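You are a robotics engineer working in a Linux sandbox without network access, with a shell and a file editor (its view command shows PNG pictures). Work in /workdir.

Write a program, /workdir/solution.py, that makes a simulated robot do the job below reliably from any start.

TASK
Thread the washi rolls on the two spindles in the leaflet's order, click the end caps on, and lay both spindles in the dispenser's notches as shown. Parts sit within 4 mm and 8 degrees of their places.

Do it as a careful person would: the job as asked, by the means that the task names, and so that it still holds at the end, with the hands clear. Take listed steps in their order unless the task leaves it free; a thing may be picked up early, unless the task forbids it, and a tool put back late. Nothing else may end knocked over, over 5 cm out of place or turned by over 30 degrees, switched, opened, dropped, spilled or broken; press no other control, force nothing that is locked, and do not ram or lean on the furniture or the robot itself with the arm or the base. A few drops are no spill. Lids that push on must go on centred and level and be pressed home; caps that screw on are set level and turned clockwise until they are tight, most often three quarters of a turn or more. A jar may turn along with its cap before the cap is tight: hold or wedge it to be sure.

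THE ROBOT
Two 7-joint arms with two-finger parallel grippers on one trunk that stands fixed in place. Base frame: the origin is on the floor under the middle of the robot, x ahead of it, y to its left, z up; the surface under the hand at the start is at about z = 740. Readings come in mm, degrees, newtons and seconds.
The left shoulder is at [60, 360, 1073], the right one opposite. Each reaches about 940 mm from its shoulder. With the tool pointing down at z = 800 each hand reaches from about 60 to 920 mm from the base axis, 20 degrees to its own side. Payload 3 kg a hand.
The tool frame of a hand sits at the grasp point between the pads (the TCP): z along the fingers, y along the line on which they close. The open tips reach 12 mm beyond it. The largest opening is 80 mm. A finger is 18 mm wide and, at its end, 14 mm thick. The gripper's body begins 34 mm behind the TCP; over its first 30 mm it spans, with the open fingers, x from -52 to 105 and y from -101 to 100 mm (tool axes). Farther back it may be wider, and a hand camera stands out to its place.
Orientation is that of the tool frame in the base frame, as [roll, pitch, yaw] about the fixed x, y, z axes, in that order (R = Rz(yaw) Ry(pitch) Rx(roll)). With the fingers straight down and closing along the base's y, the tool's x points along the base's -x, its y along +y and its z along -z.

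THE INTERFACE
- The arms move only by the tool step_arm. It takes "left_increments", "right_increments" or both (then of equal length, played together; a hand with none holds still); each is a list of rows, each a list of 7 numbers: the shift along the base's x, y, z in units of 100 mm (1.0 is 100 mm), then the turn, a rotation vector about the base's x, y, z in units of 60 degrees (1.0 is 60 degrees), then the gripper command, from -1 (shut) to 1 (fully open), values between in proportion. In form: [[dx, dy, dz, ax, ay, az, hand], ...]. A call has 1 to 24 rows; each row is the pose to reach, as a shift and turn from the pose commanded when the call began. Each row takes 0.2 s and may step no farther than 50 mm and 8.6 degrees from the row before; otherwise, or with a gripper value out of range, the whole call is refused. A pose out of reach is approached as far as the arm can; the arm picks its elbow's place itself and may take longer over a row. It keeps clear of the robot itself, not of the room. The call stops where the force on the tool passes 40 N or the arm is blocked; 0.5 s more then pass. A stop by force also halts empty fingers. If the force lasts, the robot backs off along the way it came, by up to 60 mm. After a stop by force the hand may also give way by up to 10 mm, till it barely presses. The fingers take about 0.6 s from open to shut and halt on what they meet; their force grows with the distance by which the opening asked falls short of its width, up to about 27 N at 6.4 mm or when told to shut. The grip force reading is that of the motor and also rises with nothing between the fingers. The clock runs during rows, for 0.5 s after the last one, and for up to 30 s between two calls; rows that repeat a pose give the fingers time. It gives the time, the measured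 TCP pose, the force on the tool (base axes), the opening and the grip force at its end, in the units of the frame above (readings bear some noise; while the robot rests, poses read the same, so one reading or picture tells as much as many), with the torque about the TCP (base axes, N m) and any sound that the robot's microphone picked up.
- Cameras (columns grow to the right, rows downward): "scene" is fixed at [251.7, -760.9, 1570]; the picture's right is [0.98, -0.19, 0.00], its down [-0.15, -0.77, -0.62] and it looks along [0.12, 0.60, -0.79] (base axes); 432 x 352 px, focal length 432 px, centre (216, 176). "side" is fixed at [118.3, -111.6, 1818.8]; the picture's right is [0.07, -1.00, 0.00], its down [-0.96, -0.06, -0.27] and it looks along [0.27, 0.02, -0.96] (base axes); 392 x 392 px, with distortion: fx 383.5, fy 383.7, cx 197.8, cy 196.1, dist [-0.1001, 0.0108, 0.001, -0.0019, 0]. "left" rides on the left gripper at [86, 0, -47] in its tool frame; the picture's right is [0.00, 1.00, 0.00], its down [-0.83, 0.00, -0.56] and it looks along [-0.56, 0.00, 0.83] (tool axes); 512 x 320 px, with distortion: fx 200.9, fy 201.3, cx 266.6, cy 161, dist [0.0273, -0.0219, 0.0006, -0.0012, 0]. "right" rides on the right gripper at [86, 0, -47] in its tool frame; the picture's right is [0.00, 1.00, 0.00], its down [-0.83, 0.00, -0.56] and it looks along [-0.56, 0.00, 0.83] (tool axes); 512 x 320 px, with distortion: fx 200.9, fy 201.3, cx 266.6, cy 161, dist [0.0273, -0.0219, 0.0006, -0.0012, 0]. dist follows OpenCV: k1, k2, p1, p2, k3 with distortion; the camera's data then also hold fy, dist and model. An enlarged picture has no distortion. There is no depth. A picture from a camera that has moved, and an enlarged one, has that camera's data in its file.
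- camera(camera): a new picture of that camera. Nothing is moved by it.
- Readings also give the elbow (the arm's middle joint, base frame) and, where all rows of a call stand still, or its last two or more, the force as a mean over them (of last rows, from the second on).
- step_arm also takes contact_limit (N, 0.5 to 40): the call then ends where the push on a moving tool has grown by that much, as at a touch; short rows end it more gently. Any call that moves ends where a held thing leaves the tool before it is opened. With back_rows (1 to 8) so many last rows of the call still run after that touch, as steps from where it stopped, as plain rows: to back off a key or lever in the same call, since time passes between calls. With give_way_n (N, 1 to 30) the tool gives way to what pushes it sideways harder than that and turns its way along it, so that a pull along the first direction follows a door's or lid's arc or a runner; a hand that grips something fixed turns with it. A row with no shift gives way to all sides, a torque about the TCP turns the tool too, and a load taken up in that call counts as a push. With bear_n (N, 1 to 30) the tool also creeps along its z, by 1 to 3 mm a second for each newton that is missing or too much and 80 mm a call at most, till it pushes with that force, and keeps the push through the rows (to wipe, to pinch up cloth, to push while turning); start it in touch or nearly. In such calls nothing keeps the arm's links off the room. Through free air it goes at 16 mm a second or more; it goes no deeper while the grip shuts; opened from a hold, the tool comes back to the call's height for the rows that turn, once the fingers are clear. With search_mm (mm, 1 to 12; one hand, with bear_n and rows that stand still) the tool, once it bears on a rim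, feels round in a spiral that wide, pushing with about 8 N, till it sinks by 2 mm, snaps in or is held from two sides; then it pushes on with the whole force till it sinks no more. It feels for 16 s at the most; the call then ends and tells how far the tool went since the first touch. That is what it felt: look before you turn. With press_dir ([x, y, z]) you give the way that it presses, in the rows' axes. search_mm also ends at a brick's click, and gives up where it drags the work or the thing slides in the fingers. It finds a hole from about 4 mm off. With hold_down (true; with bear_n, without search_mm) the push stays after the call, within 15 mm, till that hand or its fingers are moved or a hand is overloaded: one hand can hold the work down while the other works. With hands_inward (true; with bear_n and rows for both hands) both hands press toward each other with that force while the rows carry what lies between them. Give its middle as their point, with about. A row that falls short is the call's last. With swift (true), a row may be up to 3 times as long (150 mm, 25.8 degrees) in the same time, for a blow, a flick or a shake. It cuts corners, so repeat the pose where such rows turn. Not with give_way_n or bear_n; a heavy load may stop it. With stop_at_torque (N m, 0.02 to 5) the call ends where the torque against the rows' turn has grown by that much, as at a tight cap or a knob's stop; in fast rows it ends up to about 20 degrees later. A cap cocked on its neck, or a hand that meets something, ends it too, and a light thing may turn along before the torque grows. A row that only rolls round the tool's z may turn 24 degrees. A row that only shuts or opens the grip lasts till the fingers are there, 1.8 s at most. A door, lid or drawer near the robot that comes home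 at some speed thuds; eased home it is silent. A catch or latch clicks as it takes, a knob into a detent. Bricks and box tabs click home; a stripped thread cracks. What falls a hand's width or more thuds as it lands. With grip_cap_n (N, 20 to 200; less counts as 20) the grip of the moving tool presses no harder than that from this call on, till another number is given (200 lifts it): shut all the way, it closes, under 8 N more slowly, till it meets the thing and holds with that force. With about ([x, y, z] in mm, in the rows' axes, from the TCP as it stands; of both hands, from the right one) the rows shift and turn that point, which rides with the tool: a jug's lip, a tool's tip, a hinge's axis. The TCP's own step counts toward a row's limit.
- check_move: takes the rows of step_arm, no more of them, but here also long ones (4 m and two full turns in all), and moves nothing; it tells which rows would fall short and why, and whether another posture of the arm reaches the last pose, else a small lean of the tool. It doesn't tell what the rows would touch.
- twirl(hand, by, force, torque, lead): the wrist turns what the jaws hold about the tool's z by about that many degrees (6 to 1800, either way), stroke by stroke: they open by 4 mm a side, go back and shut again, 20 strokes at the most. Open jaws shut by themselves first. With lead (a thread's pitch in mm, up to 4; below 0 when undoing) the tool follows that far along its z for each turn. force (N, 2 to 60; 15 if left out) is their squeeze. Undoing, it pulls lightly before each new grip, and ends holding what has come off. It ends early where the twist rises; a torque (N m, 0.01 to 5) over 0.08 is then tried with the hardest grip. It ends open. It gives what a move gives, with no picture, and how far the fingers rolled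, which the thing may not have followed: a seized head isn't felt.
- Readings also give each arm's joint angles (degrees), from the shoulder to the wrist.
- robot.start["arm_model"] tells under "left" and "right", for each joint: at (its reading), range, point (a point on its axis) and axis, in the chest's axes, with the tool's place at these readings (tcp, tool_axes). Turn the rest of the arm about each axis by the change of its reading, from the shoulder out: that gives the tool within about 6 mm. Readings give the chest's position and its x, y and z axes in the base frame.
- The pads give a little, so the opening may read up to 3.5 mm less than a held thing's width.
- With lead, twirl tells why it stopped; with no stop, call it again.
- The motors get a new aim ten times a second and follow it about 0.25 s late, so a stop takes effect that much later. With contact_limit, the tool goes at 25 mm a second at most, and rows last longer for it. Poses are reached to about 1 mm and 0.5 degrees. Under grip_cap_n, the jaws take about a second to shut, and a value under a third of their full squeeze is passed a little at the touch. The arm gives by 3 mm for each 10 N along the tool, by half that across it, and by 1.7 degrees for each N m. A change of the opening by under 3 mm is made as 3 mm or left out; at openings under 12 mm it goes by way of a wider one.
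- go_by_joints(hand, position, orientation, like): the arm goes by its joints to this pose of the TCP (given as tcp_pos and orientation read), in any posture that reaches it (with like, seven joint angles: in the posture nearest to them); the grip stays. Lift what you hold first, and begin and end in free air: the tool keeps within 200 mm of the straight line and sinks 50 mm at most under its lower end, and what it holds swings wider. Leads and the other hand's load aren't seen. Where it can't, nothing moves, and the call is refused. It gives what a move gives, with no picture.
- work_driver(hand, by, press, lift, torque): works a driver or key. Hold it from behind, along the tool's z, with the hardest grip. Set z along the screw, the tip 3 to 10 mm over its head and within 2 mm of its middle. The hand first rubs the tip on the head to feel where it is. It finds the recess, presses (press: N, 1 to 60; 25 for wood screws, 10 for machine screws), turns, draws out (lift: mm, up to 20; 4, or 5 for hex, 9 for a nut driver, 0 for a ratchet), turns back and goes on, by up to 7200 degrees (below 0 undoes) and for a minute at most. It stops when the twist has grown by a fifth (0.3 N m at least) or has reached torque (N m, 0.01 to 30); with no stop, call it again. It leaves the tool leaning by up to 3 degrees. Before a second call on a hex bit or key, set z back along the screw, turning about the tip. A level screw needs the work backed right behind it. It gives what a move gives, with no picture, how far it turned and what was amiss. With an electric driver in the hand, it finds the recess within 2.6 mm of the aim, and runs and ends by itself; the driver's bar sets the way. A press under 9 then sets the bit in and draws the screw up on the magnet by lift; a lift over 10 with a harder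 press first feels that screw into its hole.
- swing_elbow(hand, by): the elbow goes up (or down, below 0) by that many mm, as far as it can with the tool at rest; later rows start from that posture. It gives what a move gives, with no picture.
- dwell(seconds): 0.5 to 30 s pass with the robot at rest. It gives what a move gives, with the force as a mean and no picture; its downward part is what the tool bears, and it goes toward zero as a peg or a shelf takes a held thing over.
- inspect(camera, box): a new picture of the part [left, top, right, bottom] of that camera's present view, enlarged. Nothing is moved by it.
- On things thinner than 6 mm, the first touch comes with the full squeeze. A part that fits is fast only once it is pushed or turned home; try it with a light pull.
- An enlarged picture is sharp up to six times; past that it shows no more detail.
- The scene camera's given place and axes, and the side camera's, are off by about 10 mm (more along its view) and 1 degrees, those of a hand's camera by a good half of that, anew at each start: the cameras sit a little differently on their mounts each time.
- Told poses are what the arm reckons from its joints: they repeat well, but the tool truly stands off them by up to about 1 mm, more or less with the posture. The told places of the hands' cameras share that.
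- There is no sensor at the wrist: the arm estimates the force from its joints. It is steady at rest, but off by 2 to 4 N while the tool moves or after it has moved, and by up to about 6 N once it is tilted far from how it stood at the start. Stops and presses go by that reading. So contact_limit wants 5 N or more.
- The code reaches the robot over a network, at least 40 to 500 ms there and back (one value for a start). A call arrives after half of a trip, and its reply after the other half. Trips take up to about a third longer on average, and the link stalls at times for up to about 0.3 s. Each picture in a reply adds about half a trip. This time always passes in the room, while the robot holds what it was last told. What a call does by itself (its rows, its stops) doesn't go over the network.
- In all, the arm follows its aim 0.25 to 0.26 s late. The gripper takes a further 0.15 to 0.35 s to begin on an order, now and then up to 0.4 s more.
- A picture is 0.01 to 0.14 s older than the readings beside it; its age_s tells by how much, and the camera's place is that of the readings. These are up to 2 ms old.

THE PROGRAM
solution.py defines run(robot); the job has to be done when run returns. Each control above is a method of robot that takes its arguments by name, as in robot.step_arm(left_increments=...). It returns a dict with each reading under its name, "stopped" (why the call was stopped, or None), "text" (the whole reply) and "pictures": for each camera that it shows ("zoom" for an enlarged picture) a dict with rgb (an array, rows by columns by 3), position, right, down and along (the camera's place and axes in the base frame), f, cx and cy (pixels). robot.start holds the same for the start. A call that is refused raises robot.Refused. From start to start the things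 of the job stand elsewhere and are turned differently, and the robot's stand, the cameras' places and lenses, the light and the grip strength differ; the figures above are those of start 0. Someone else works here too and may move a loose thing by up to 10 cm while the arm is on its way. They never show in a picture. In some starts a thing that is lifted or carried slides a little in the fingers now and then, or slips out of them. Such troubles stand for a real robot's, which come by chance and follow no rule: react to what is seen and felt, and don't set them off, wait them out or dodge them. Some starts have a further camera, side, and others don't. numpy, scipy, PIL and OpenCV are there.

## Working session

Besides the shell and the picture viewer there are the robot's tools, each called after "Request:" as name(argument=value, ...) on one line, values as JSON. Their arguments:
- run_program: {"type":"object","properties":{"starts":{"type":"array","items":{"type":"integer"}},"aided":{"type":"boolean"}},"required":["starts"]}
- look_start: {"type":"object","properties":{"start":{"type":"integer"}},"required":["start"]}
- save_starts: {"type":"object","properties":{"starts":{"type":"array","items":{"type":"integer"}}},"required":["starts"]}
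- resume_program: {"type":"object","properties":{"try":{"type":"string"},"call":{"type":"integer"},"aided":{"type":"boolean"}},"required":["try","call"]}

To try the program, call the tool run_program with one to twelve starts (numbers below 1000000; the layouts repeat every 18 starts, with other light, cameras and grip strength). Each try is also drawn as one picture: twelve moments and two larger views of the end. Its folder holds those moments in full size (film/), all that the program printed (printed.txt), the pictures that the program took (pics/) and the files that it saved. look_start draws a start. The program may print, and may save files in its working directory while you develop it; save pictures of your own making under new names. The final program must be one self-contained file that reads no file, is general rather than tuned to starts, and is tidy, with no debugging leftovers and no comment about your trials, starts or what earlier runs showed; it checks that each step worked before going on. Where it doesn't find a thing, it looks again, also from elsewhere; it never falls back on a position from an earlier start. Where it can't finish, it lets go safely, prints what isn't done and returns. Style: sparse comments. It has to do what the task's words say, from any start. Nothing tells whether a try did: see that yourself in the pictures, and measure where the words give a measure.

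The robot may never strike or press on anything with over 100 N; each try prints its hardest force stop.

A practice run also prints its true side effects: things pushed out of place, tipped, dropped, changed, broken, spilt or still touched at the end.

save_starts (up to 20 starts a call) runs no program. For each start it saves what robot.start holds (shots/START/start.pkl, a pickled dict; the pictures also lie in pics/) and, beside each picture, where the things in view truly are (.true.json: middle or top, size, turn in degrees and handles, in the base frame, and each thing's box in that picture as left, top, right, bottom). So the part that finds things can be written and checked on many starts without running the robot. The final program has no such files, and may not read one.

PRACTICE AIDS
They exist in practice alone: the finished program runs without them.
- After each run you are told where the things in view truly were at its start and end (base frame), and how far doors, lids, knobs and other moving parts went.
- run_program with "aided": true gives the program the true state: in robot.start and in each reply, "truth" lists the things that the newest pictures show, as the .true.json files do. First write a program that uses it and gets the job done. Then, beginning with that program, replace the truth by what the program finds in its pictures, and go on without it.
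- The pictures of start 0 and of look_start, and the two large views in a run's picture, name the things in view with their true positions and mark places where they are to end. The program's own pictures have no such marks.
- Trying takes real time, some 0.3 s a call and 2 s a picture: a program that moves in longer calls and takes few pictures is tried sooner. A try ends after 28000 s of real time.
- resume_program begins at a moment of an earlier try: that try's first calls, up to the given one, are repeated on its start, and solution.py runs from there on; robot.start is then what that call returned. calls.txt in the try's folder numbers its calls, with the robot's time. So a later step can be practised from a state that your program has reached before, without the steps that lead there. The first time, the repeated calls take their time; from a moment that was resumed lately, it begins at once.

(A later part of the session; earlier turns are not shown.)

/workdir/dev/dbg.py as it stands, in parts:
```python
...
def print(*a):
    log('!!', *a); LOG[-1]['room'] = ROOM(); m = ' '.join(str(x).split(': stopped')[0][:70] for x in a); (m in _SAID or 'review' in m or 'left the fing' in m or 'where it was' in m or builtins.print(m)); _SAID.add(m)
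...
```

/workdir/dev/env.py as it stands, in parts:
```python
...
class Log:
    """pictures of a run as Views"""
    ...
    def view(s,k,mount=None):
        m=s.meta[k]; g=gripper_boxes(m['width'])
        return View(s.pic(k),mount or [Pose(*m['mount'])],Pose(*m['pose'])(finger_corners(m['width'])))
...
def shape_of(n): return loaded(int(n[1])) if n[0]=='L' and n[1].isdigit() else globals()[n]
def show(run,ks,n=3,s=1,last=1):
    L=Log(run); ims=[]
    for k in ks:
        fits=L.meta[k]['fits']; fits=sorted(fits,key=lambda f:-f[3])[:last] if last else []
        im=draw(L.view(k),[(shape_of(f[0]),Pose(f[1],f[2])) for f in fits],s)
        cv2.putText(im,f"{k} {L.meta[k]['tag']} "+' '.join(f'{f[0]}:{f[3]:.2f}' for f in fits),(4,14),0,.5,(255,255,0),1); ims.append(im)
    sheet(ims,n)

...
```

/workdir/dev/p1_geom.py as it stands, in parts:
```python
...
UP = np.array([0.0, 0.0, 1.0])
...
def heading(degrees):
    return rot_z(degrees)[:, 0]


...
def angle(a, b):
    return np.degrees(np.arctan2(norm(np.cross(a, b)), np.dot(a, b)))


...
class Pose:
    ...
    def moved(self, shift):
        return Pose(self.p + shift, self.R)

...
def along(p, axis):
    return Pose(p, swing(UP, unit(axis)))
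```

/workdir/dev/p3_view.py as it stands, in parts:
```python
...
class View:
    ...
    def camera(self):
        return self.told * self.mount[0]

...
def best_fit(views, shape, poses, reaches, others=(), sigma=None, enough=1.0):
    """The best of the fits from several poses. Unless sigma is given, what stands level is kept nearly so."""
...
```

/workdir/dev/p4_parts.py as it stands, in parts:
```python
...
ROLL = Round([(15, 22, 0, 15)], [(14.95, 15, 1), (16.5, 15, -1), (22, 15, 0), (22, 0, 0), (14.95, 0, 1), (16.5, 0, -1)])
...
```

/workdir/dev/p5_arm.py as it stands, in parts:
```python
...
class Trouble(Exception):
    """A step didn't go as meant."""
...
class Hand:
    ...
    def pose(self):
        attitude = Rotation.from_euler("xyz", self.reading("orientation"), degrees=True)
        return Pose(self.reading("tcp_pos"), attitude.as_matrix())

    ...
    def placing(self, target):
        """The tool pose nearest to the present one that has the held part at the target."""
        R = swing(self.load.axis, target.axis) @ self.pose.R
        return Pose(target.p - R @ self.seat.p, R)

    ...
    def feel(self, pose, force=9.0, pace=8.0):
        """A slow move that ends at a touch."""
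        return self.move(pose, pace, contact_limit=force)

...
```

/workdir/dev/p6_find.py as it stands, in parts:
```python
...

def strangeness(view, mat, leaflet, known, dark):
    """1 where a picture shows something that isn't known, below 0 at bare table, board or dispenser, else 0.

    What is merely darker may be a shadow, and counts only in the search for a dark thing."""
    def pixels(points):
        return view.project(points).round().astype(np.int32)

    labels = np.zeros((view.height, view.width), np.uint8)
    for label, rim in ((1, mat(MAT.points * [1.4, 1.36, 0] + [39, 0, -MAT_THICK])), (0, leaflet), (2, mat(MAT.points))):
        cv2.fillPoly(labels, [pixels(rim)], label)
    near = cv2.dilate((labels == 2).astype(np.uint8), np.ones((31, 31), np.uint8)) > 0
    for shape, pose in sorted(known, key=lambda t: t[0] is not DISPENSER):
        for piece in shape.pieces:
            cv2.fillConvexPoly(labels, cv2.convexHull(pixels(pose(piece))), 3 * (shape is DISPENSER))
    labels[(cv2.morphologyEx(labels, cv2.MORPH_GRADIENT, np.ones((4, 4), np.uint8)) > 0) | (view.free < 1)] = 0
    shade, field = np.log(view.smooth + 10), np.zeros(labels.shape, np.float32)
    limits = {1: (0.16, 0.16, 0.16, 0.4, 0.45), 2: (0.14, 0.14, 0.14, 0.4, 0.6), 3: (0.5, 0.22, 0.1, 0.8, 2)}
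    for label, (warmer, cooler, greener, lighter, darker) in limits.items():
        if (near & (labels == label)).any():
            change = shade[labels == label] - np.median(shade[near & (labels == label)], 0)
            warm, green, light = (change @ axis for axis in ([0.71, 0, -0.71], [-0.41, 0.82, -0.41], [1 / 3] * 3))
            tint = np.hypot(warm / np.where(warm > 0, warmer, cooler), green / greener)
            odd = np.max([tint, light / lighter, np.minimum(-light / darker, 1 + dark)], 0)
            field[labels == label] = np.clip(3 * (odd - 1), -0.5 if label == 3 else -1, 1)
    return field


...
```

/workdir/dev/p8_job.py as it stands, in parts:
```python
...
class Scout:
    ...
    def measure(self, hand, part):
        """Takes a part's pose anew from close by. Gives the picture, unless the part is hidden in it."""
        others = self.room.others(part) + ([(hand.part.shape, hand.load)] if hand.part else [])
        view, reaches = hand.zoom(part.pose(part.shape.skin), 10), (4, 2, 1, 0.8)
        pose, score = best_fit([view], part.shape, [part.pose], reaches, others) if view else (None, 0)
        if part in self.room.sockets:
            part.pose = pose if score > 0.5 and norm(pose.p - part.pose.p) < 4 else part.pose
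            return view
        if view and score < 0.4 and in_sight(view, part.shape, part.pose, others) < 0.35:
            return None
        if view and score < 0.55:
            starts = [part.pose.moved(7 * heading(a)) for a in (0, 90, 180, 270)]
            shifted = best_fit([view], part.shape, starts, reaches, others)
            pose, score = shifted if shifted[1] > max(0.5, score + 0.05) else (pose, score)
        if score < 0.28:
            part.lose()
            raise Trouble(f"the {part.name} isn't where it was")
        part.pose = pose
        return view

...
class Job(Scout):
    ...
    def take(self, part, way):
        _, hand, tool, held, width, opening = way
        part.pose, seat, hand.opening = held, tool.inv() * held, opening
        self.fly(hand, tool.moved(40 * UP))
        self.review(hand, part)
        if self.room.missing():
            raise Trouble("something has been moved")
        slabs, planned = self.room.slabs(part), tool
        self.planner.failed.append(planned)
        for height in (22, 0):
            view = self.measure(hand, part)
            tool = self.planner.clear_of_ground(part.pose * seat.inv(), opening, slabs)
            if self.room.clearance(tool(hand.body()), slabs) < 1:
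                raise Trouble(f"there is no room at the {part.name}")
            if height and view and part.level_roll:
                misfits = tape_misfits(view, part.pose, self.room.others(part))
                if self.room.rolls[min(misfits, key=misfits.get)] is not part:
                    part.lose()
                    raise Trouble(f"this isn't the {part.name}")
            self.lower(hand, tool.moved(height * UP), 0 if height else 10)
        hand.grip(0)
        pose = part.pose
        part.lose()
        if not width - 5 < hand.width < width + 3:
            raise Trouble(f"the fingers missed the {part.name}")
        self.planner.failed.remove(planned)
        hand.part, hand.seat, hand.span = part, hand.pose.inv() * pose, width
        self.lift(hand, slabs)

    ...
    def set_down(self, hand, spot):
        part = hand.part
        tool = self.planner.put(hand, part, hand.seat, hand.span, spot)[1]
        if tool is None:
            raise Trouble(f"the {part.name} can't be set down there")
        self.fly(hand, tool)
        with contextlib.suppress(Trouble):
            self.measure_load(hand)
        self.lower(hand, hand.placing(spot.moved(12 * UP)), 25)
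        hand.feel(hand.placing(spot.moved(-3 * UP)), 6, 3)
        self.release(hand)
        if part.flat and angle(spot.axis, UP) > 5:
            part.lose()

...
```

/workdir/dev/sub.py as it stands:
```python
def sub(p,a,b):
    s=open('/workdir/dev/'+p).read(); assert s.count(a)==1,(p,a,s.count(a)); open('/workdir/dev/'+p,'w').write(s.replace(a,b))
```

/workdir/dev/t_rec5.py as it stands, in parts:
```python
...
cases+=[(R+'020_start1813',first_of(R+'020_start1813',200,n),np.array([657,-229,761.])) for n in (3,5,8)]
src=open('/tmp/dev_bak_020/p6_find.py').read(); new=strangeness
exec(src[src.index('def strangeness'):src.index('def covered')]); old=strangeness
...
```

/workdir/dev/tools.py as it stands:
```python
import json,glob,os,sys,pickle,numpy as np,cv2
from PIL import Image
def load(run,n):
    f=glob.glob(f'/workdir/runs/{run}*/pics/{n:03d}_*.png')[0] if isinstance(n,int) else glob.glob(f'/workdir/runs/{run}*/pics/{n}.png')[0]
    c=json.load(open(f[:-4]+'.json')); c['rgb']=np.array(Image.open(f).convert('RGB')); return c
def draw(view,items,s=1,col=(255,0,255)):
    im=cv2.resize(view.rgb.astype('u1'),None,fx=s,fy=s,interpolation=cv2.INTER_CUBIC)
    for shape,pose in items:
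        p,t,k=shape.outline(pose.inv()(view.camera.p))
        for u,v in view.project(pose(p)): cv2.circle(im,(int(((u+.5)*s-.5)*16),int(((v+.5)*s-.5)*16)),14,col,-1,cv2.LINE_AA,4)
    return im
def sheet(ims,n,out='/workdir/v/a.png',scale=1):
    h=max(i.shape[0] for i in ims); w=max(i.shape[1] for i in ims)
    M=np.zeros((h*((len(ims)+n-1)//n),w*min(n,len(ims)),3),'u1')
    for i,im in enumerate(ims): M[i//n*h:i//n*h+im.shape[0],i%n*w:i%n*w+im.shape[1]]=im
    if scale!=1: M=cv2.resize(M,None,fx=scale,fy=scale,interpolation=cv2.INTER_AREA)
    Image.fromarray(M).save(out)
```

Request:
run_program(starts=[1800,1804,1806,1808,1812,1814,1816,1813])

```text
start 1800: the program ran to its end; ended at 1056 s after 746 calls; force stops 0; side effects: none; picture: runs/022_start1800/film.png
truly, at the start (base frame, mm): washi tape dispenser middle [513.0, -87.0, 790.0], turned 77.0 degrees; wooden spindle middle [471.0, 221.0, 807.0], turned -151.0 degrees; red washi roll middle [572.0, 28.0, 756.0], turned -89.0 degrees; orange washi roll middle [597.0, -285.0, 756.0], turned 57.0 degrees; yellow washi roll middle [592.0, 235.0, 756.0], turned -49.0 degrees; green washi roll middle [309.0, 263.0, 756.0], turned 110.0 degrees; teal washi roll middle [544.0, 131.0, 756.0], turned -161.0 degrees; wooden spindle middle [518.0, -402.0, 807.0], turned 41.0 degrees; blue washi roll middle [336.0, -131.0, 756.0], turned -47.0 degrees; purple washi roll middle [327.0, 160.0, 756.0], turned 95.0 degrees; pink washi roll middle [430.0, -441.0, 756.0], turned -153.0 degrees; brown washi roll middle [615.0, -356.0, 754.0], turned 19.0 degrees; black washi roll middle [520.0, -498.0, 756.0], turned 159.0 degrees; white end cap middle [382.0, 262.0, 754.0], turned -34.0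 degrees; white end cap middle [316.0, -370.0, 754.0], turned -67.0 degrees; washi dispenser leaflet middle [758.0, -200.0, 873.0], turned -90.0 degrees
truly, at the end (base frame, mm): washi tape dispenser middle [513.0, -87.0, 790.0], turned 77.0 degrees; wooden spindle middle [549.0, -95.0, 795.0], turned 166.0 degrees; red washi roll middle [540.0, -128.0, 794.0], turned -14.0 degrees; orange washi roll middle [544.0, -113.0, 794.0], turned 166.0 degrees; yellow washi roll middle [548.0, -98.0, 794.0], turned 166.0 degrees; green washi roll middle [551.0, -83.0, 794.0], turned -14.0 degrees; teal washi roll middle [555.0, -69.0, 794.0], turned 166.0 degrees; wooden spindle middle [471.0, -76.0, 819.0], turned -13.0 degrees; blue washi roll middle [464.0, -109.0, 818.0], turned -14.0 degrees; purple washi roll middle [467.0, -95.0, 818.0], turned 166.0 degrees; pink washi roll middle [470.0, -80.0, 818.0], turned 167.0 degrees; brown washi roll middle [475.0, -65.0, 818.0], turned 166.0 degrees; black washi roll middle [478.0, -50.0, 818.0], turned 166.0 degrees; white end cap middle [558.0, -56.0, 795.0], turned 166.0 degrees; white end cap middle [481.0, -37.0, 819.0], turned -13.0 degrees; yellow stamped t-shirt middle [539.0, -783.0, 770.0], its own corners (two of the hem, then the upper outer ends) [[504.0, -772.0, 742.0], [514.0, -714.0, 742.0], [495.0, -751.0, 763.0], [574.0, -783.0, 741.0]], the middle of its top edge [572.0, -720.0, 742.0], 21% lying open
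the red roll is out of reach
wall 2213 cpu 76 pics 287

start 1804: the program ran to its end; ended at 933 s after 700 calls; force stops 0; side effects: none; picture: runs/022_start1804/film.png
truly, at the start (base frame, mm): washi tape dispenser middle [777.0, -67.0, 790.0], turned -180.0 degrees; wooden spindle middle [662.0, 163.0, 807.0], turned 116.0 degrees; red washi roll middle [801.0, 65.0, 756.0], turned 83.0 degrees; orange washi roll middle [547.0, -158.0, 755.0], turned 132.0 degrees; yellow washi roll middle [824.0, 199.0, 756.0], turned 118.0 degrees; green washi roll middle [847.0, 266.0, 756.0], turned 93.0 degrees; teal washi roll middle [780.0, 343.0, 756.0], turned -69.0 degrees; wooden spindle middle [836.0, -182.0, 807.0], turned -176.0 degrees; blue washi roll middle [631.0, -196.0, 756.0], turned 65.0 degrees; purple washi roll middle [566.0, 222.0, 756.0], turned 11.0 degrees; pink washi roll middle [703.0, -382.0, 756.0], turned -56.0 degrees; brown washi roll middle [709.0, -240.0, 756.0], turned 94.0 degrees; black washi roll middle [587.0, -410.0, 756.0], turned -132.0 degrees; white end cap middle [664.0, 349.0, 754.0], turned -28.0 degrees; white end cap middle [857.0, -296.0, 754.0], turned 7.0 degrees; washi dispenser project board middle [705.0, -50.0, 750.0], turned -89.0 degrees
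truly, at the end (base frame, mm): washi tape dispenser middle [777.0, -67.0, 790.0], turned -180.0 degrees; wooden spindle middle [776.0, -30.0, 795.0], turned 90.0 degrees; red washi roll middle [810.0, -30.0, 794.0], turned 90.0 degrees; orange washi roll middle [795.0, -30.0, 794.0], turned 90.0 degrees; yellow washi roll middle [779.0, -31.0, 794.0], turned 90.0 degrees; green washi roll middle [764.0, -31.0, 794.0], turned 90.0 degrees; teal washi roll middle [749.0, -31.0, 794.0], turned -89.0 degrees; wooden spindle middle [777.0, -110.0, 819.0], turned -90.0 degrees; blue washi roll middle [811.0, -110.0, 818.0], turned 91.0 degrees; purple washi roll middle [796.0, -110.0, 818.0], turned 91.0 degrees; pink washi roll middle [781.0, -110.0, 818.0], turned 91.0 degrees; brown washi roll middle [765.0, -110.0, 818.0], turned 91.0 degrees; black washi roll middle [750.0, -110.0, 818.0], turned -90.0 degrees; white end cap middle [736.0, -31.0, 795.0], turned -90.0 degrees; white end cap middle [737.0, -110.0, 819.0], turned 90.0 degrees; yellow stamped t-shirt middle [790.0, -733.0, 770.0], its own corners (two of the hem, then the upper outer ends) [[755.0, -722.0, 742.0], [764.0, -663.0, 742.0], [746.0, -701.0, 763.0], [824.0, -733.0, 741.0]], the middle of its top edge [823.0, -670.0, 742.0], 21% lying open
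wall 1987 cpu 50 pics 269

start 1806: the program ran to its end; ended at 657 s after 518 calls; force stops 0; side effects: none; picture: runs/022_start1806/film.png
truly, at the start (base frame, mm): washi tape dispenser middle [520.0, 70.0, 790.0], turned -90.0 degrees; wooden spindle middle [358.0, 220.0, 807.0], turned 115.0 degrees; red washi roll middle [470.0, 460.0, 756.0], turned 118.0 degrees; orange washi roll middle [441.0, -327.0, 756.0], turned 76.0 degrees; yellow washi roll middle [345.0, 48.0, 756.0], turned 163.0 degrees; green washi roll middle [625.0, 181.0, 756.0], turned -128.0 degrees; teal washi roll middle [380.0, 139.0, 756.0], turned 102.0 degrees; wooden spindle middle [367.0, -191.0, 807.0], turned 20.0 degrees; blue washi roll middle [646.0, 0.0, 756.0], turned 20.0 degrees; purple washi roll middle [395.0, 348.0, 756.0], turned -133.0 degrees; pink washi roll middle [627.0, -253.0, 756.0], turned -134.0 degrees; brown washi roll middle [600.0, -150.0, 756.0], turned 53.0 degrees; black washi roll middle [577.0, -38.0, 756.0], turned -17.0 degrees; white end cap middle [500.0, 336.0, 754.0], turned -89.0 degrees; white end cap middle [558.0, -249.0, 754.0], turned 83.0 degrees; washi dispenser project board middle [503.0, 70.0, 750.0], turned -90.0 degrees
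truly, at the end (base frame, mm): washi tape dispenser middle [520.0, 70.0, 790.0], turned -90.0 degrees; wooden spindle middle [484.0, 70.0, 795.0], turned -180.0 degrees; red washi roll middle [484.0, 103.0, 794.0], turned -180.0 degrees; orange washi roll middle [484.0, 88.0, 794.0], turned 180.0 degrees; yellow washi roll middle [484.0, 73.0, 794.0], turned -180.0 degrees; green washi roll middle [484.0, 58.0, 794.0], turned 180.0 degrees; teal washi roll middle [484.0, 43.0, 794.0], turned -180.0 degrees; wooden spindle middle [562.0, 70.0, 819.0], turned 180.0 degrees; blue washi roll middle [562.0, 104.0, 818.0], turned -180.0 degrees; purple washi roll middle [562.0, 89.0, 818.0], turned -180.0 degrees; pink washi roll middle [563.0, 73.0, 818.0], turned 0.0 degrees; brown washi roll middle [563.0, 57.0, 818.0], turned 179.0 degrees; black washi roll middle [562.0, 42.0, 818.0], turned 0.0 degrees; white end cap middle [484.0, 29.0, 795.0], turned 0.0 degrees; white end cap middle [562.0, 29.0, 819.0], turned 180.0 degrees; yellow stamped t-shirt middle [589.0, -633.0, 770.0], its own corners (two of the hem, then the upper outer ends) [[554.0, -622.0, 742.0], [564.0, -564.0, 742.0], [545.0, -601.0, 763.0], [624.0, -633.0, 741.0]], the middle of its top edge [622.0, -570.0, 742.0], 21% lying open
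wall 1726 cpu 36 pics 207

start 1808: the program ran to its end; ended at 1053 s after 623 calls; force stops 0; side effects: none; picture: runs/022_start1808/film.png
truly, at the start (base frame, mm): washi tape dispenser middle [470.0, 29.0, 790.0], turned -89.0 degrees; wooden spindle middle [316.0, 342.0, 807.0], turned -161.0 degrees; red washi roll middle [379.0, 275.0, 756.0], turned -69.0 degrees; orange washi roll middle [562.0, -155.0, 756.0], turned -130.0 degrees; yellow washi roll middle [343.0, 126.0, 756.0], turned -130.0 degrees; green washi roll middle [417.0, 390.0, 756.0], turned 67.0 degrees; teal washi roll middle [297.0, 226.0, 756.0], turned 51.0 degrees; wooden spindle middle [448.0, -376.0, 807.0], turned 131.0 degrees; blue washi roll middle [294.0, -63.0, 755.0], turned 154.0 degrees; purple washi roll middle [524.0, 139.0, 756.0], turned -34.0 degrees; pink washi roll middle [304.0, -230.0, 756.0], turned 14.0 degrees; brown washi roll middle [466.0, -305.0, 756.0], turned -65.0 degrees; black washi roll middle [421.0, -162.0, 756.0], turned -54.0 degrees; white end cap middle [598.0, 150.0, 754.0], turned -27.0 degrees; white end cap middle [562.0, -241.0, 754.0], turned 26.0 degrees; washi dispenser leaflet middle [761.0, 2.0, 873.0], turned -84.0 degrees
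truly, at the end (base frame, mm): washi tape dispenser middle [471.0, 29.0, 790.0], turned -89.0 degrees; wooden spindle middle [434.0, 28.0, 795.0], turned -179.0 degrees; red washi roll middle [433.0, 62.0, 794.0], turned 1.0 degrees; orange washi roll middle [434.0, 47.0, 794.0], turned 1.0 degrees; yellow washi roll middle [434.0, 32.0, 794.0], turned -179.0 degrees; green washi roll middle [434.0, 16.0, 794.0], turned 1.0 degrees; teal washi roll middle [434.0, 1.0, 794.0], turned 1.0 degrees; wooden spindle middle [513.0, 29.0, 819.0], turned -179.0 degrees; blue washi roll middle [513.0, 63.0, 818.0], turned 1.0 degrees; purple washi roll middle [513.0, 48.0, 818.0], turned -179.0 degrees; pink washi roll middle [513.0, 33.0, 818.0], turned -179.0 degrees; brown washi roll middle [513.0, 17.0, 818.0], turned 1.0 degrees; black washi roll middle [513.0, 2.0, 818.0], turned 1.0 degrees; white end cap middle [434.0, -13.0, 795.0], turned 1.0 degrees; white end cap middle [514.0, -11.0, 819.0], turned -179.0 degrees; yellow stamped t-shirt middle [539.0, -683.0, 770.0], its own corners (two of the hem, then the upper outer ends) [[504.0, -672.0, 742.0], [514.0, -614.0, 742.0], [495.0, -651.0, 763.0], [574.0, -683.0, 741.0]], the middle of its top edge [572.0, -620.0, 742.0], 21% lying open
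the purple roll is out of reach
wall 2158 cpu 64 pics 246

start 1812: the program ran to its end; ended at 943 s after 603 calls; force stops 0; side effects: none; picture: runs/022_start1812/film.png
truly, at the start (base frame, mm): washi tape dispenser middle [509.0, 41.0, 790.0], turned -91.0 degrees; wooden spindle middle [382.0, 355.0, 807.0], turned 97.0 degrees; red washi roll middle [474.0, 252.0, 756.0], turned 40.0 degrees; orange washi roll middle [508.0, -114.0, 756.0], turned -175.0 degrees; yellow washi roll middle [352.0, 287.0, 756.0], turned -68.0 degrees; green washi roll middle [584.0, 434.0, 756.0], turned 159.0 degrees; teal washi roll middle [349.0, 55.0, 756.0], turned 93.0 degrees; wooden spindle middle [488.0, -370.0, 807.0], turned 100.0 degrees; blue washi roll middle [357.0, -299.0, 756.0], turned -174.0 degrees; purple washi roll middle [569.0, 142.0, 756.0], turned -83.0 degrees; pink washi roll middle [368.0, -229.0, 756.0], turned 174.0 degrees; brown washi roll middle [447.0, -249.0, 756.0], turned -85.0 degrees; black washi roll middle [366.0, -148.0, 756.0], turned 124.0 degrees; white end cap middle [444.0, 357.0, 754.0], turned 7.0 degrees; white end cap middle [627.0, -326.0, 754.0], turned -174.0 degrees; washi dispenser leaflet middle [777.0, 134.0, 873.0], turned -91.0 degrees
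truly, at the end (base frame, mm): washi tape dispenser middle [510.0, 41.0, 790.0], turned -91.0 degrees; wooden spindle middle [472.0, 41.0, 795.0], turned 179.0 degrees; red washi roll middle [472.0, 75.0, 794.0], turned -1.0 degrees; orange washi roll middle [472.0, 60.0, 794.0], turned 179.0 degrees; yellow washi roll middle [472.0, 45.0, 794.0], turned -1.0 degrees; green washi roll middle [472.0, 30.0, 794.0], turned 179.0 degrees; teal washi roll middle [471.0, 14.0, 794.0], turned 179.0 degrees; wooden spindle middle [552.0, 40.0, 819.0], turned 179.0 degrees; blue washi roll middle [553.0, 74.0, 818.0], turned -1.0 degrees; purple washi roll middle [553.0, 59.0, 818.0], turned -1.0 degrees; pink washi roll middle [553.0, 44.0, 818.0], turned 179.0 degrees; brown washi roll middle [553.0, 29.0, 818.0], turned -1.0 degrees; black washi roll middle [552.0, 13.0, 818.0], turned 179.0 degrees; white end cap middle [471.0, 1.0, 795.0], turned -1.0 degrees; white end cap middle [552.0, 0.0, 819.0], turned -1.0 degrees; yellow stamped t-shirt middle [590.0, -683.0, 770.0], its own corners (two of the hem, then the upper outer ends) [[555.0, -672.0, 742.0], [564.0, -614.0, 742.0], [546.0, -651.0, 763.0], [624.0, -683.0, 741.0]], the middle of its top edge [623.0, -620.0, 742.0], 21% lying open
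wall 2116 cpu 47 pics 238

start 1814: the program ran to its end; ended at 809 s after 574 calls; force stops 0; side effects: none; picture: runs/022_start1814/film.png
truly, at the start (base frame, mm): washi tape dispenser middle [581.0, 99.0, 790.0], turned 1.0 degrees; wooden spindle middle [695.0, 89.0, 807.0], turned 59.0 degrees; red washi roll middle [629.0, 286.0, 756.0], turned -159.0 degrees; orange washi roll middle [679.0, -333.0, 756.0], turned -3.0 degrees; yellow washi roll middle [450.0, 32.0, 756.0], turned 69.0 degrees; green washi roll middle [407.0, 138.0, 756.0], turned -39.0 degrees; teal washi roll middle [553.0, 215.0, 756.0], turned 175.0 degrees; wooden spindle middle [397.0, -116.0, 807.0], turned -65.0 degrees; blue washi roll middle [455.0, -272.0, 756.0], turned -113.0 degrees; purple washi roll middle [570.0, 439.0, 756.0], turned -163.0 degrees; pink washi roll middle [572.0, -376.0, 756.0], turned 115.0 degrees; brown washi roll middle [593.0, -225.0, 756.0], turned 22.0 degrees; black washi roll middle [562.0, -83.0, 756.0], turned 27.0 degrees; white end cap middle [688.0, 165.0, 754.0], turned 139.0 degrees; white end cap middle [685.0, -147.0, 754.0], turned 52.0 degrees; washi dispenser project board middle [550.0, 19.0, 750.0], turned -89.0 degrees
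truly, at the end (base frame, mm): washi tape dispenser middle [596.0, 98.0, 790.0], turned 1.0 degrees; wooden spindle middle [597.0, 62.0, 795.0], turned -89.0 degrees; red washi roll middle [564.0, 62.0, 794.0], turned -89.0 degrees; orange washi roll middle [579.0, 61.0, 794.0], turned 91.0 degrees; yellow washi roll middle [594.0, 62.0, 794.0], turned 91.0 degrees; green washi roll middle [610.0, 62.0, 794.0], turned 91.0 degrees; teal washi roll middle [625.0, 62.0, 794.0], turned -89.0 degrees; wooden spindle middle [596.0, 142.0, 819.0], turned 91.0 degrees; blue washi roll middle [562.0, 141.0, 818.0], turned 91.0 degrees; purple washi roll middle [578.0, 142.0, 818.0], turned 91.0 degrees; pink washi roll middle [593.0, 142.0, 818.0], turned 91.0 degrees; brown washi roll middle [608.0, 142.0, 818.0], turned -88.0 degrees; black washi roll middle [623.0, 143.0, 818.0], turned -88.0 degrees; white end cap middle [638.0, 63.0, 795.0], turned -89.0 degrees; white end cap middle [636.0, 143.0, 819.0], turned -89.0 degrees; yellow stamped t-shirt middle [639.0, -683.0, 770.0], its own corners (two of the hem, then the upper outer ends) [[604.0, -672.0, 742.0], [614.0, -614.0, 742.0], [595.0, -651.0, 763.0], [674.0, -683.0, 741.0]], the middle of its top edge [672.0, -620.0, 742.0], 21% lying open
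wall 1954 cpu 38 pics 222

start 1816: the program ran to its end; ended at 1018 s after 595 calls; force stops 0; side effects: none; picture: runs/022_start1816/film.png
truly, at the start (base frame, mm): washi tape dispenser middle [575.0, -130.0, 790.0], turned 15.0 degrees; wooden spindle middle [352.0, -40.0, 807.0], turned 17.0 degrees; red washi roll middle [530.0, 96.0, 756.0], turned 120.0 degrees; orange washi roll middle [468.0, -347.0, 756.0], turned -111.0 degrees; yellow washi roll middle [531.0, 345.0, 756.0], turned -105.0 degrees; green washi roll middle [631.0, 78.0, 756.0], turned 53.0 degrees; teal washi roll middle [379.0, 29.0, 756.0], turned 66.0 degrees; wooden spindle middle [501.0, -264.0, 807.0], turned -126.0 degrees; blue washi roll middle [622.0, -424.0, 756.0], turned 39.0 degrees; purple washi roll middle [405.0, 226.0, 756.0], turned 67.0 degrees; pink washi roll middle [353.0, -326.0, 755.0], turned -22.0 degrees; brown washi roll middle [614.0, -350.0, 756.0], turned 96.0 degrees; black washi roll middle [404.0, -202.0, 756.0], turned 95.0 degrees; white end cap middle [541.0, 165.0, 754.0], turned -107.0 degrees; white end cap middle [456.0, -425.0, 754.0], turned -47.0 degrees; washi dispenser leaflet middle [823.0, -172.0, 873.0], turned -85.0 degrees
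truly, at the end (base frame, mm): washi tape dispenser middle [575.0, -130.0, 790.0], turned 15.0 degrees; wooden spindle middle [585.0, -166.0, 795.0], turned 105.0 degrees; red washi roll middle [552.0, -175.0, 794.0], turned -75.0 degrees; orange washi roll middle [567.0, -170.0, 794.0], turned 105.0 degrees; yellow washi roll middle [581.0, -166.0, 794.0], turned 105.0 degrees; green washi roll middle [596.0, -162.0, 794.0], turned -75.0 degrees; teal washi roll middle [611.0, -158.0, 794.0], turned -75.0 degrees; wooden spindle middle [564.0, -89.0, 819.0], turned 105.0 degrees; blue washi roll middle [531.0, -98.0, 818.0], turned -75.0 degrees; purple washi roll middle [546.0, -93.0, 818.0], turned -75.0 degrees; pink washi roll middle [561.0, -89.0, 818.0], turned 105.0 degrees; brown washi roll middle [575.0, -86.0, 818.0], turned -75.0 degrees; black washi roll middle [590.0, -82.0, 818.0], turned 105.0 degrees; white end cap middle [624.0, -155.0, 795.0], turned 105.0 degrees; white end cap middle [603.0, -78.0, 819.0], turned -75.0 degrees; yellow stamped t-shirt middle [590.0, -783.0, 770.0], its own corners (two of the hem, then the upper outer ends) [[555.0, -772.0, 742.0], [564.0, -714.0, 742.0], [546.0, -751.0, 763.0], [624.0, -783.0, 741.0]], the middle of its top edge [623.0, -720.0, 742.0], 21% lying open
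wall 2175 cpu 70 pics 233

start 1813: the program ran to its end; ended at 825 s after 598 calls; force stops 1, the hardest at 40 N; side effects: none; picture: runs/022_start1813/film.png
truly, at the start (base frame, mm): washi tape dispenser middle [534.0, -126.0, 790.0], turned 107.0 degrees; wooden spindle middle [352.0, -30.0, 807.0], turned -110.0 degrees; red washi roll middle [343.0, 44.0, 756.0], turned 38.0 degrees; orange washi roll middle [386.0, -466.0, 756.0], turned -147.0 degrees; yellow washi roll middle [432.0, 56.0, 756.0], turned -140.0 degrees; green washi roll middle [388.0, 283.0, 756.0], turned -59.0 degrees; teal washi roll middle [528.0, 38.0, 756.0], turned 12.0 degrees; wooden spindle middle [314.0, -210.0, 807.0], turned 38.0 degrees; blue washi roll middle [445.0, -334.0, 756.0], turned 155.0 degrees; purple washi roll middle [505.0, 165.0, 756.0], turned -34.0 degrees; pink washi roll middle [492.0, -258.0, 756.0], turned 112.0 degrees; brown washi roll middle [498.0, -492.0, 756.0], turned 0.0 degrees; black washi roll middle [290.0, -281.0, 755.0], turned 172.0 degrees; white end cap middle [609.0, 241.0, 754.0], turned 151.0 degrees; white end cap middle [537.0, -377.0, 754.0], turned -114.0 degrees; washi dispenser project board middle [451.0, -93.0, 750.0], turned -90.0 degrees
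truly, at the end (base frame, mm): washi tape dispenser middle [534.0, -126.0, 790.0], turned 107.0 degrees; wooden spindle middle [569.0, -115.0, 795.0], turned -163.0 degrees; red washi roll middle [579.0, -147.0, 794.0], turned 16.0 degrees; orange washi roll middle [574.0, -133.0, 794.0], turned -163.0 degrees; yellow washi roll middle [570.0, -118.0, 794.0], turned -163.0 degrees; green washi roll middle [565.0, -104.0, 794.0], turned -163.0 degrees; teal washi roll middle [561.0, -89.0, 794.0], turned 16.0 degrees; wooden spindle middle [493.0, -138.0, 819.0], turned 17.0 degrees; blue washi roll middle [503.0, -170.0, 818.0], turned -163.0 degrees; purple washi roll middle [498.0, -156.0, 818.0], turned -163.0 degrees; pink washi roll middle [494.0, -141.0, 818.0], turned -163.0 degrees; brown washi roll middle [490.0, -126.0, 818.0], turned 17.0 degrees; black washi roll middle [485.0, -112.0, 818.0], turned -163.0 degrees; white end cap middle [557.0, -76.0, 795.0], turned 17.0 degrees; white end cap middle [481.0, -99.0, 819.0], turned -163.0 degrees; yellow stamped t-shirt middle [540.0, -783.0, 770.0], its own corners (two of the hem, then the upper outer ends) [[505.0, -772.0, 742.0], [514.0, -714.0, 742.0], [496.0, -751.0, 763.0], [574.0, -783.0, 741.0]], the middle of its top edge [573.0, -720.0, 742.0], 21% lying open
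wall 1932 cpu 53 pics 241
```

```bash
cd /workdir; for d in runs/022_*; do echo $d $(grep -c '^!! DROP' $d/log.txt) drops $(grep -c "leant" $d/log.txt) leant; grep '^!!' $d/log.txt | grep -v "DROP\|left the fing" | cut -c1-170; done; grep -B14 -A6 "40 N\|passed" runs/022_start1813/log.txt | cut -c1-230 | head -50
```

```text
runs/022_start1800 6 drops 0 leant
!! the red roll is out of reach
!! the yellow roll isn't where it was
!! the yellow roll isn't where it was
!! the yellow roll isn't where it was
!! the yellow roll isn't where it was
!! the yellow roll isn't where it was
!! the yellow roll isn't where it was
runs/022_start1804 8 drops 0 leant
!! the blue roll isn't where it was
runs/022_start1806 0 drops 0 leant
runs/022_start1808 3 drops 0 leant
!! the purple roll is out of reach
!! the spindle isn't where it was
runs/022_start1812 4 drops 0 leant
runs/022_start1813 3 drops 0 leant
!! the blue roll isn't where it was
runs/022_start1814 3 drops 0 leant
runs/022_start1816 2 drops 0 leant
   #92 r t102 [610.2, -557.4, 1059.7] [-180, 0, -180] Fz0.9 w80.0 J[-11, 7, -8, 111, 1, 61, -20]  
   #93 l t106 [432.1, 54.6, 895.9] [-180, -10, 70] Fz-0.2 w57.9 J[25, 7, 15, 137, -18, 40, -54]  
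      fit measure pic55 ROLL [431.9  55.  749.1] ax[ 0.2 -0.  57.3] d[-0.1 -0.2  0.1] s=0.92
      tape  yellow 0.01 orange 0.30 tape[153.9 132.7  39.4] core[154.5 150.  134.6] at[431.9  55.  749.1]
   #96 l t111 [432.2, 54.6, 786.6] [180, -10, 70] Fz1.3 w57.9 J[29, 23, 9, 135, -30, 27, -43]  
      fit measure pic56 ROLL [432.1  55.3 749.1] ax[ 0.1 -0.  57.3] d[ 0.2  0.4 -0. ] s=0.91
   #98 l t113 [432.2, 54.3, 764.6] [180, -10, 70] Fz0.6 w57.9 J[30, 27, 8, 134, -32, 25, -41]  
   #99 l t115 [432.1, 54.9, 764.1] [180, -10, 70] Fz0.3 w43.8 J[30, 27, 8, 134, -32, 25, -41]  
   #100 l t116 [432.0, 54.6, 784.4] [180, -10, 70] Fz0.1 w43.8 J[29, 24, 9, 135, -30, 27, -43]  
> set_down left
   #101 l t117 [431.8, 54.9, 897.6] [-180, -10, 70] Fz-0.7 w43.8 J[24, 7, 16, 137, -17, 40, -54]  
   #102 l t121 [382.3, 146.0, 897.7] [-180, -10, 150] Fz0.4 w43.8 J[21, -4, 12, 151, 2, 43, 1]  
      fit measure_load pic57 ROLL [381.4 146.  882.6] ax[-0.1  0.2 57.3] d[-0.5 -0.1 -0. ] s=0.68
   #104 l t126 [382.9, 146.5, 776.0] [-180, -10, 150] Fz0.9 w43.8 J[22, 17, 9, 150, -6, 23, 7]  
   #105 l t128 [383.2, 146.0, 763.9] [-180, -10, 150] Fz0.2 w43.8 J[24, 19, 7, 149, -6, 21, 7] stopped in row 6 (left hand): the force on the tool passed its limit at 40 N (the readings are from after the stop) 
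> release left
   #106 l t130 [383.1, 146.0, 763.9] [-180, -10, 150] Fz0.6 w53.8 J[24, 19, 7, 149, -6, 21, 7]  
   #107 l t131 [383.1, 146.3, 783.8] [-180, -10, 150] Fz-0.4 w53.8 J[23, 15, 8, 150, -4, 24, 6]  
   #108 l t132 [383.7, 146.2, 896.8] [-180, -10, 150] Fz0.9 w53.8 J[22, -4, 10, 151, 1, 42, 1]  
  < move teal roll cost 0.1 left side 150 pitch -0 cpu0.0
  < move pink roll cost 4.2 right side 130 pitch 30 cpu1.4
```

```bash
cd /workdir; n=$(grep -n "yellow roll isn't" runs/022_start1800/log.txt | head -1 | cut -d: -f1); sed -n "$((n-22)),$((n+34))p" runs/022_start1800/log.txt | cut -c1-170
```

```text
      fit check_goals pic115 ROLL [407.6  34.7 862. ] ax[-0.  -1.7 57.3] d[-1.  -0.1  0.1] s=0.03
      fit check_goals pic115 ROLL [408.7  35.1 868.3] ax[ 2.2  0.9 57.2] d[0.1 0.2 0.3] s=0.04
   #269 l t366 [500.3, 122.0, 984.6] [-180, -30, -180] Fz-0.7 w70.7 J[17, 13, 6, 111, 10, 82, 20]  
      fit identify pic117 ROLL [504.1 123.8 749. ] ax[-0.2  0.1 57.3] d[ 0.1 -0.5  0.4] s=0.51
      tape identify yellow 0.02 orange 0.30 tape[182.6 157.   47.4] core[179.6 173.7 152.7] at[504.1 123.8 749. ]
> thread spindle yellow roll
> stand spindle
  < move yellow roll cost 1.9 left side 180 pitch -0 cpu0.2
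> take yellow roll
   #272 l t368 [503.6, 123.3, 895.3] [-180, 0, -180] Fz0.6 w58.5 J[22, 8, 6, 137, -1, 34, 29]  
      fit measure pic119 ROLL [503.9 123.9 749.1] ax[-0.3  0.  57.3] d[-0.2  0.1  0.2] s=0.34
      fit measure pic119 ROLL [508.4 124.1 749. ] ax[-0.2 -0.  57.3] d[-2.7  0.3  0. ] s=0.27
      fit measure pic119 ROLL [505.  130.9 748.9] ax[-0.2 -0.  57.3] d[ 0.9  0.1 -0.1] s=0.11
      fit measure pic119 ROLL [498.  123.7 748.9] ax[-0.2 -0.  57.3] d[ 0.9 -0.1 -0.1] s=0.09
      fit measure pic119 ROLL [504.4 116.5 749. ] ax[-0.3  0.  57.3] d[ 0.3 -0.3  0. ] s=0.09
      tape  yellow 0.06 orange 0.32 tape[185.5 160.6  51.7] core[173.2 166.2 145. ] at[503.9 123.9 749.1]
   #275 l t374 [504.1, 123.9, 785.0] [-180, 0, -180] Fz-1.4 w58.5 J[23, 24, 3, 135, -5, 19, 32]  
      fit measure pic120 ROLL [505.2 123.4 749.4] ax[-0.6  0.  57.3] d[ 1.2 -0.6  0.3] s=0.23
      fit measure pic120 ROLL [510.1 125.  749.4] ax[-0.5  0.1 57.3] d[-0.9  1.   0.3] s=0.17
      fit measure pic120 ROLL [504.3 131.4 749.3] ax[-0.4  0.  57.3] d[0.4 0.5 0.1] s=0.08
      fit measure pic120 ROLL [497.8 123.3 749.3] ax[-0.4 -0.  57.3] d[ 0.8 -0.6  0.2] s=0.10
      fit measure pic120 ROLL [504.  115.9 749. ] ax[-0.3  0.1 57.3] d[ 0.  -1.  -0.2] s=0.10
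!! the yellow roll isn't where it was
   #277 l t376 [504.1, 123.9, 784.8] [-180, 0, 180] Fz-1.0 w68.5 J[23, 24, 4, 135, -5, 19, 31]  
   #278 l t377 [504.3, 124.1, 894.6] [-180, 0, 180] Fz-2.2 w68.5 J[21, 8, 6, 137, -1, 33, 29]  
   #279 l t379 [499.0, 121.6, 985.6] [-180, -30, 180] Fz-0.8 w68.5 J[17, 13, 7, 112, 10, 82, 20]  
      fit identify pic122 ROLL [503.8 124.  749. ] ax[-0.2  0.1 57.3] d[-1.7 -0.3  0.4] s=0.51
      tape identify yellow 0.01 orange 0.30 tape[188.3 162.4  49.2] core[187.8 180.9 160.2] at[503.8 124.  749. ]
      fit identify pic123 ROLL [ 611.4 -319.2  748.7] ax[-0.1  0.1 57.3] d[ 1.3 -2.4  0.1] s=0.10
      fit identify pic123 ROLL [ 604.9 -317.5  746.9] ax[22.   0.8 52.9] d[ 0.8 -0.7  0.3] s=0.09
      fit identify pic123 SOCKET [ 609.7 -318.1  748.6] ax[-0.1  0.1 57.3] d[-0.3 -1.3  0.1] s=0.17
      fit identify pic123 SOCKET [ 604.5 -316.6  746.7] ax[22.5 -0.8 52.7] d[0.5 0.2 0.1] s=0.11
> thread spindle yellow roll
> stand spindle
  < move yellow roll cost 3.8 left side -150 pitch 10 cpu0.5
> take yellow roll
   #283 l t382 [504.0, 124.4, 896.1] [-180, -10, -150] Fz0.2 w58.5 J[21, 10, 5, 132, 10, 42, 47]  
      fit measure pic125 ROLL [504.2 124.3 749.1] ax[-0.3 -0.1 57.3] d[0.4 0.3 0.1] s=0.39
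      fit measure pic125 ROLL [511.8 124.5 749. ] ax[-0.3  0.  57.3] d[0.9 0.5 0. ] s=0.14
      fit measure pic125 ROLL [503.7 131.8 749. ] ax[-0.3 -0.  57.3] d[-0.2  0.8  0. ] s=0.14
      fit measure pic125 ROLL [496.9 124.1 749. ] ax[-0.2  0.  57.3] d[ 0.   0.1 -0. ] s=0.08
      fit measure pic125 ROLL [503.8 116.8 749. ] ax[-0.2 -0.1 57.3] d[-0.1 -0.2  0.1] s=0.09
      tape  yellow 0.01 orange 0.30 tape[208.5 183.7  64.1] core[208.6 202.9 182.7] at[504.2 124.3 749.1]
   #286 l t387 [504.6, 124.7, 785.8] [180, -10, -150] Fz0.1 w58.5 J[23, 25, 3, 131, 13, 28, 44]  
      fit measure pic126 ROLL [505.2 125.1 749. ] ax[-0.3 -0.3 57.3] d[ 1.   0.8 -0.1] s=0.26
      fit measure pic126 ROLL [511.9 125.  749. ] ax[-0.3 -0.  57.3] d[ 0.6  0.7 -0.1] s=0.16
      fit measure pic126 ROLL [504.4 132.3 749.1] ax[-0.3 -0.1 57.3] d[0.2 1.  0. ] s=0.10
      fit measure pic126 ROLL [498.5 124.7 749.1] ax[-0.3 -0.2 57.3] d[ 1.3  0.4 -0. ] s=0.09
      fit measure pic126 ROLL [504.1 117.5 748.9] ax[-0.4  0.  57.3] d[-0.1  0.2 -0.1] s=0.08
!! the yellow roll isn't where it was
   #288 l t389 [504.5, 124.8, 785.9] [180, -10, -150] Fz0.2 w68.5 J[23, 25, 3, 131, 13, 28, 44]  
   #289 l t390 [504.4, 124.9, 895.9] [180, -10, -150] Fz-1.2 w68.5 J[23, 10, 2, 132, 11, 42, 47]  
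   #290 l t392 [500.2, 122.4, 985.7] [-180, -30, 180] Fz-0.7 w68.5 J[19, 13, 4, 111, 10, 82, 20]  
      fit identify pic128 ROLL [504.1 124.2 749. ] ax[-0.2  0.  57.3] d[ 0.1 -0.1  0.4] s=0.51
      tape identify yellow 0.01 orange 0.30 tape[182.9 157.3  48.3] core[180.9 175.2 154.5] at[504.1 124.2 749. ]
> thread spindle yellow roll
> stand spindle
```

```bash
cd /workdir/dev; python3 - <<'E'
from env import *
show('022_start1800',[117,119,120,126],2,1,1)
E
grep -n "measure pic.* ROLL" ../runs/022_start1800/log.txt | awk '$0~/50[0-9]\.[0-9 ]* *12[0-9]/' | tail -3 | cut -c1-140; n=$(grep -n "yellow roll isn't" ../runs/022_start1800/log.txt | tail -1 | cut -d: -f1); sed -n "$n,$((n+36))p" ../runs/022_start1800/log.txt | grep -v "s=0.[01]" | cut -c1-150
```

```text
637:      fit measure pic143 ROLL [506.7 124.  748.9] ax[-0.2  0.  57.3] d[ 2.   0.  -0.2] s=0.17
654:      fit measure pic147 ROLL [504.1 123.9 749. ] ax[-0.4  0.  57.3] d[ 0.3 -0.1  0.1] s=0.41
661:      fit measure pic148 ROLL [504.3 123.2 749.1] ax[-0.5 -0.  57.3] d[ 0.2 -0.6  0. ] s=0.29
!! the yellow roll isn't where it was
   #334 r t463 [503.7, 123.5, 787.5] [180, 20, -160] Fz0.4 w68.1 J[43, 39, 1, 111, -41, 14, 64]  
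   #335 r t464 [504.3, 123.1, 897.4] [180, 20, -160] Fz-2.1 w68.1 J[37, 26, 9, 115, -33, 23, 54]  
   #336 r t470 [609.7, -544.7, 1059.7] [-180, 0, -180] Fz-1.0 w68.1 J[-16, 6, -1, 112, 0, 61, -18]  
   #337 l t472 [499.9, 122.8, 984.2] [-180, -30, 180] Fz-1.3 w68.5 J[19, 13, 4, 111, 11, 82, 20]  
      fit identify pic145 ROLL [503.8 124.  749. ] ax[-0.3  0.1 57.3] d[-0.2 -0.3  0.4] s=0.52
      tape identify yellow 0.02 orange 0.30 tape[200.9 173.5  54. ] core[197.3 190.8 167.7] at[503.8 124.  749. ]
> thread spindle yellow roll
> stand spindle
  < move yellow roll cost 10.0 left side 160 pitch 20 cpu1.5
> take yellow roll
   #340 l t476 [504.2, 123.7, 897.8] [-180, -20, 160] Fz-0.5 w58.5 J[21, 17, 6, 120, 0, 62, 6]  
      fit measure pic147 ROLL [504.1 123.9 749. ] ax[-0.4  0.  57.3] d[ 0.3 -0.1  0.1] s=0.41
      tape  yellow 0.03 orange 0.29 tape[166.6 138.8  40.2] core[162.1 154.  130.1] at[504.1 123.9 749. ]
   #343 l t481 [504.7, 123.8, 787.2] [180, -20, 160] Fz-1.3 w58.5 J[21, 30, 5, 120, 0, 49, 7]  
      fit measure pic148 ROLL [504.3 123.2 749.1] ax[-0.5 -0.  57.3] d[ 0.2 -0.6  0. ] s=0.29
   #345 l t483 [505.7, 123.3, 765.6] [180, -20, 160] Fz-0.9 w58.5 J[21, 33, 5, 119, -1, 46, 7]  
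   #346 l t485 [505.7, 123.3, 765.6] [180, -20, 160] Fz-1.0 w44.4 J[21, 33, 5, 119, -1, 46, 7]  
   #347 l t486 [505.5, 123.5, 785.1] [180, -20, 160] Fz0.0 w44.4 J[21, 30, 5, 120, -1, 48, 7]  
   #348 l t488 [505.3, 123.5, 898.9] [180, -20, 160] Fz-1.5 w44.4 J[20, 16, 6, 120, 0, 61, 7]  
   #349 l t489 [410.0, 34.3, 899.6] [180, -20, 140] Fz-1.5 w44.4 J[28, 13, 14, 125, -3, 61, 5]  
      fit measure_load pic149 ROLL [408.1  33.8 883.7] ax[ 0.2 -0.  57.3] d[-0.5 -1.1  0.6] s=0.30
      fit measure_load pic149 ROLL [410.5  33.4 889.9] ax[ 0.6 -0.9 57.3] d[ 0.3 -0.1  1.2] s=0.24
      fit measure_load pic149 ROLL [405.7  36.  882.8] ax[ 7.5 -6.7 56.4] d[-0.3 -1.  -0.9] s=0.20
```

View /workdir/v/a.png

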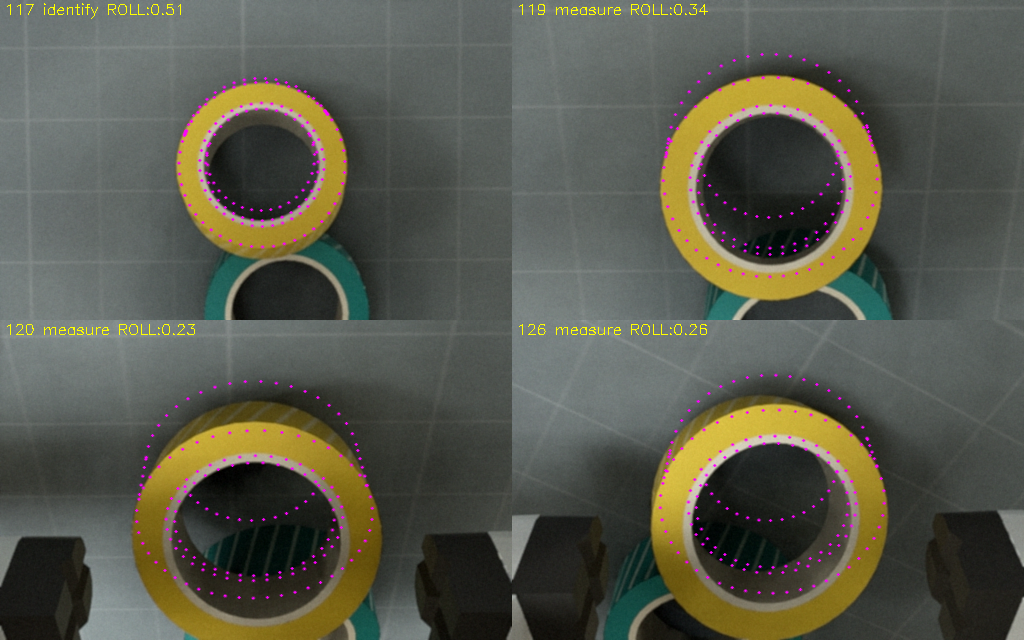

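```bash
cd /workdir/dev; PYTHONPATH=. python3 - <<'E'
from sub import sub
f='p8_job.py'
sub(f,'''            shifted = best_fit([view], part.shape, starts, reaches, others)
''','''            if part.flat and part.pose.upright:
                starts += propped(part.pose.p, view.camera.p)
            shifted = best_fit([view], part.shape, starts, (6, *reaches), others)
''')
sub(f,'''            view = self.measure(hand, part)
            tool = self.planner.clear_of_ground''','''            view = self.measure(hand, part)
            if height and angle(part.pose.axis, held.axis) > 12:
                raise Trouble(f"the {part.name} leans and needs another grip")
            tool = self.planner.clear_of_ground''')
sub(f,'hand.feel(hand.placing(spot.moved(-3 * UP)), 6, 3)','hand.feel(hand.placing(spot.moved(-3 * UP)), 6, 2)')
sub('p6_find.py','''def strangeness(''','''def propped(point, eye):
    """Poses of a flat part with one edge up on another, which from eye looks as if it lay at the point."""
    raised = point + 7.5 * (eye - point) / (eye - point)[2]
    return [along(raised - 5 * heading(a), UP + 0.36 * heading(a)) for a in range(0, 360, 45)]


def strangeness(''')
E
cat > t_prop.py <<'E'
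from env import *
L=Log('022_start1800')
for k in (119,120,125,126,131,132,137,138,142,143,147,148):
    m=L.meta[k]
    if m['tag']!='measure': continue
    v=L.view(k); f=m['fits'][0]; p0=Pose(f[4],f[5])
    q,s=best_fit([v],ROLL,propped(p0.p,v.camera.p),(6,4,2,1,.8))
    print(k,round(f[3],2),q.p,q.axis*57.3,round(s,2))
# false alarms: low-score measures of flat parts in all recent runs
import multiprocessing as mp
def one(d):
    out=[]
    try: L=Log(os.path.basename(d))
    except Exception: return out
    for k,m in enumerate(L.meta):
        if m['tag']=='measure' and m['fits'] and m['fits'][0][0] in('ROLL','CAP') and m['fits'][0][3]<.55:
            f=m['fits'][0]; p0=Pose(f[4],f[5]); v=L.view(k)
            if not p0.upright: continue
            q,s=best_fit([v],shape_of(f[0]),propped(p0.p,v.camera.p),(6,4,2,1,.8))
            if s>.4: out.append((os.path.basename(d),k,f[0],round(max(x[3] for x in m['fits']),2),round(s,2),q.p.round(),(q.axis*57.3).round(),(f[2][:,2]*57.3).round()))
    return out
with mp.Pool(4) as pool:
    for o in pool.map(one,sorted(glob.glob('/workdir/runs/01[5-9]*')+glob.glob('/workdir/runs/02*'))):
        for r in o:
            if r[0]!='022_start1800': print(*r)
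E
python3 t_prop.py
```

```text
119 0.34 [507.47 124.41 757.25] [-19.91  -2.23  53.68] 0.85
120 0.23 [508.42 124.1  757.22] [-21.84  -2.88  52.9 ] 0.87
125 0.39 [508.39 124.34 757.76] [-22.31  -2.47  52.72] 0.87
126 0.26 [508.71 124.23 757.91] [-22.03  -2.49  52.84] 0.92
138 0.26 [508.14 124.46 757.89] [-22.33  -2.49  52.71] 0.94
142 0.32 [508.37 124.09 757.63] [-22.09  -2.81  52.79] 0.94
143 0.17 [497.16 117.89 756.38] [-12.62  14.03  54.1 ] 0.17
147 0.41 [508.37 124.63 757.51] [-22.36  -3.02  52.67] 0.88
148 0.29 [508.36 124.22 757.19] [-22.01  -3.16  52.81] 0.86
```

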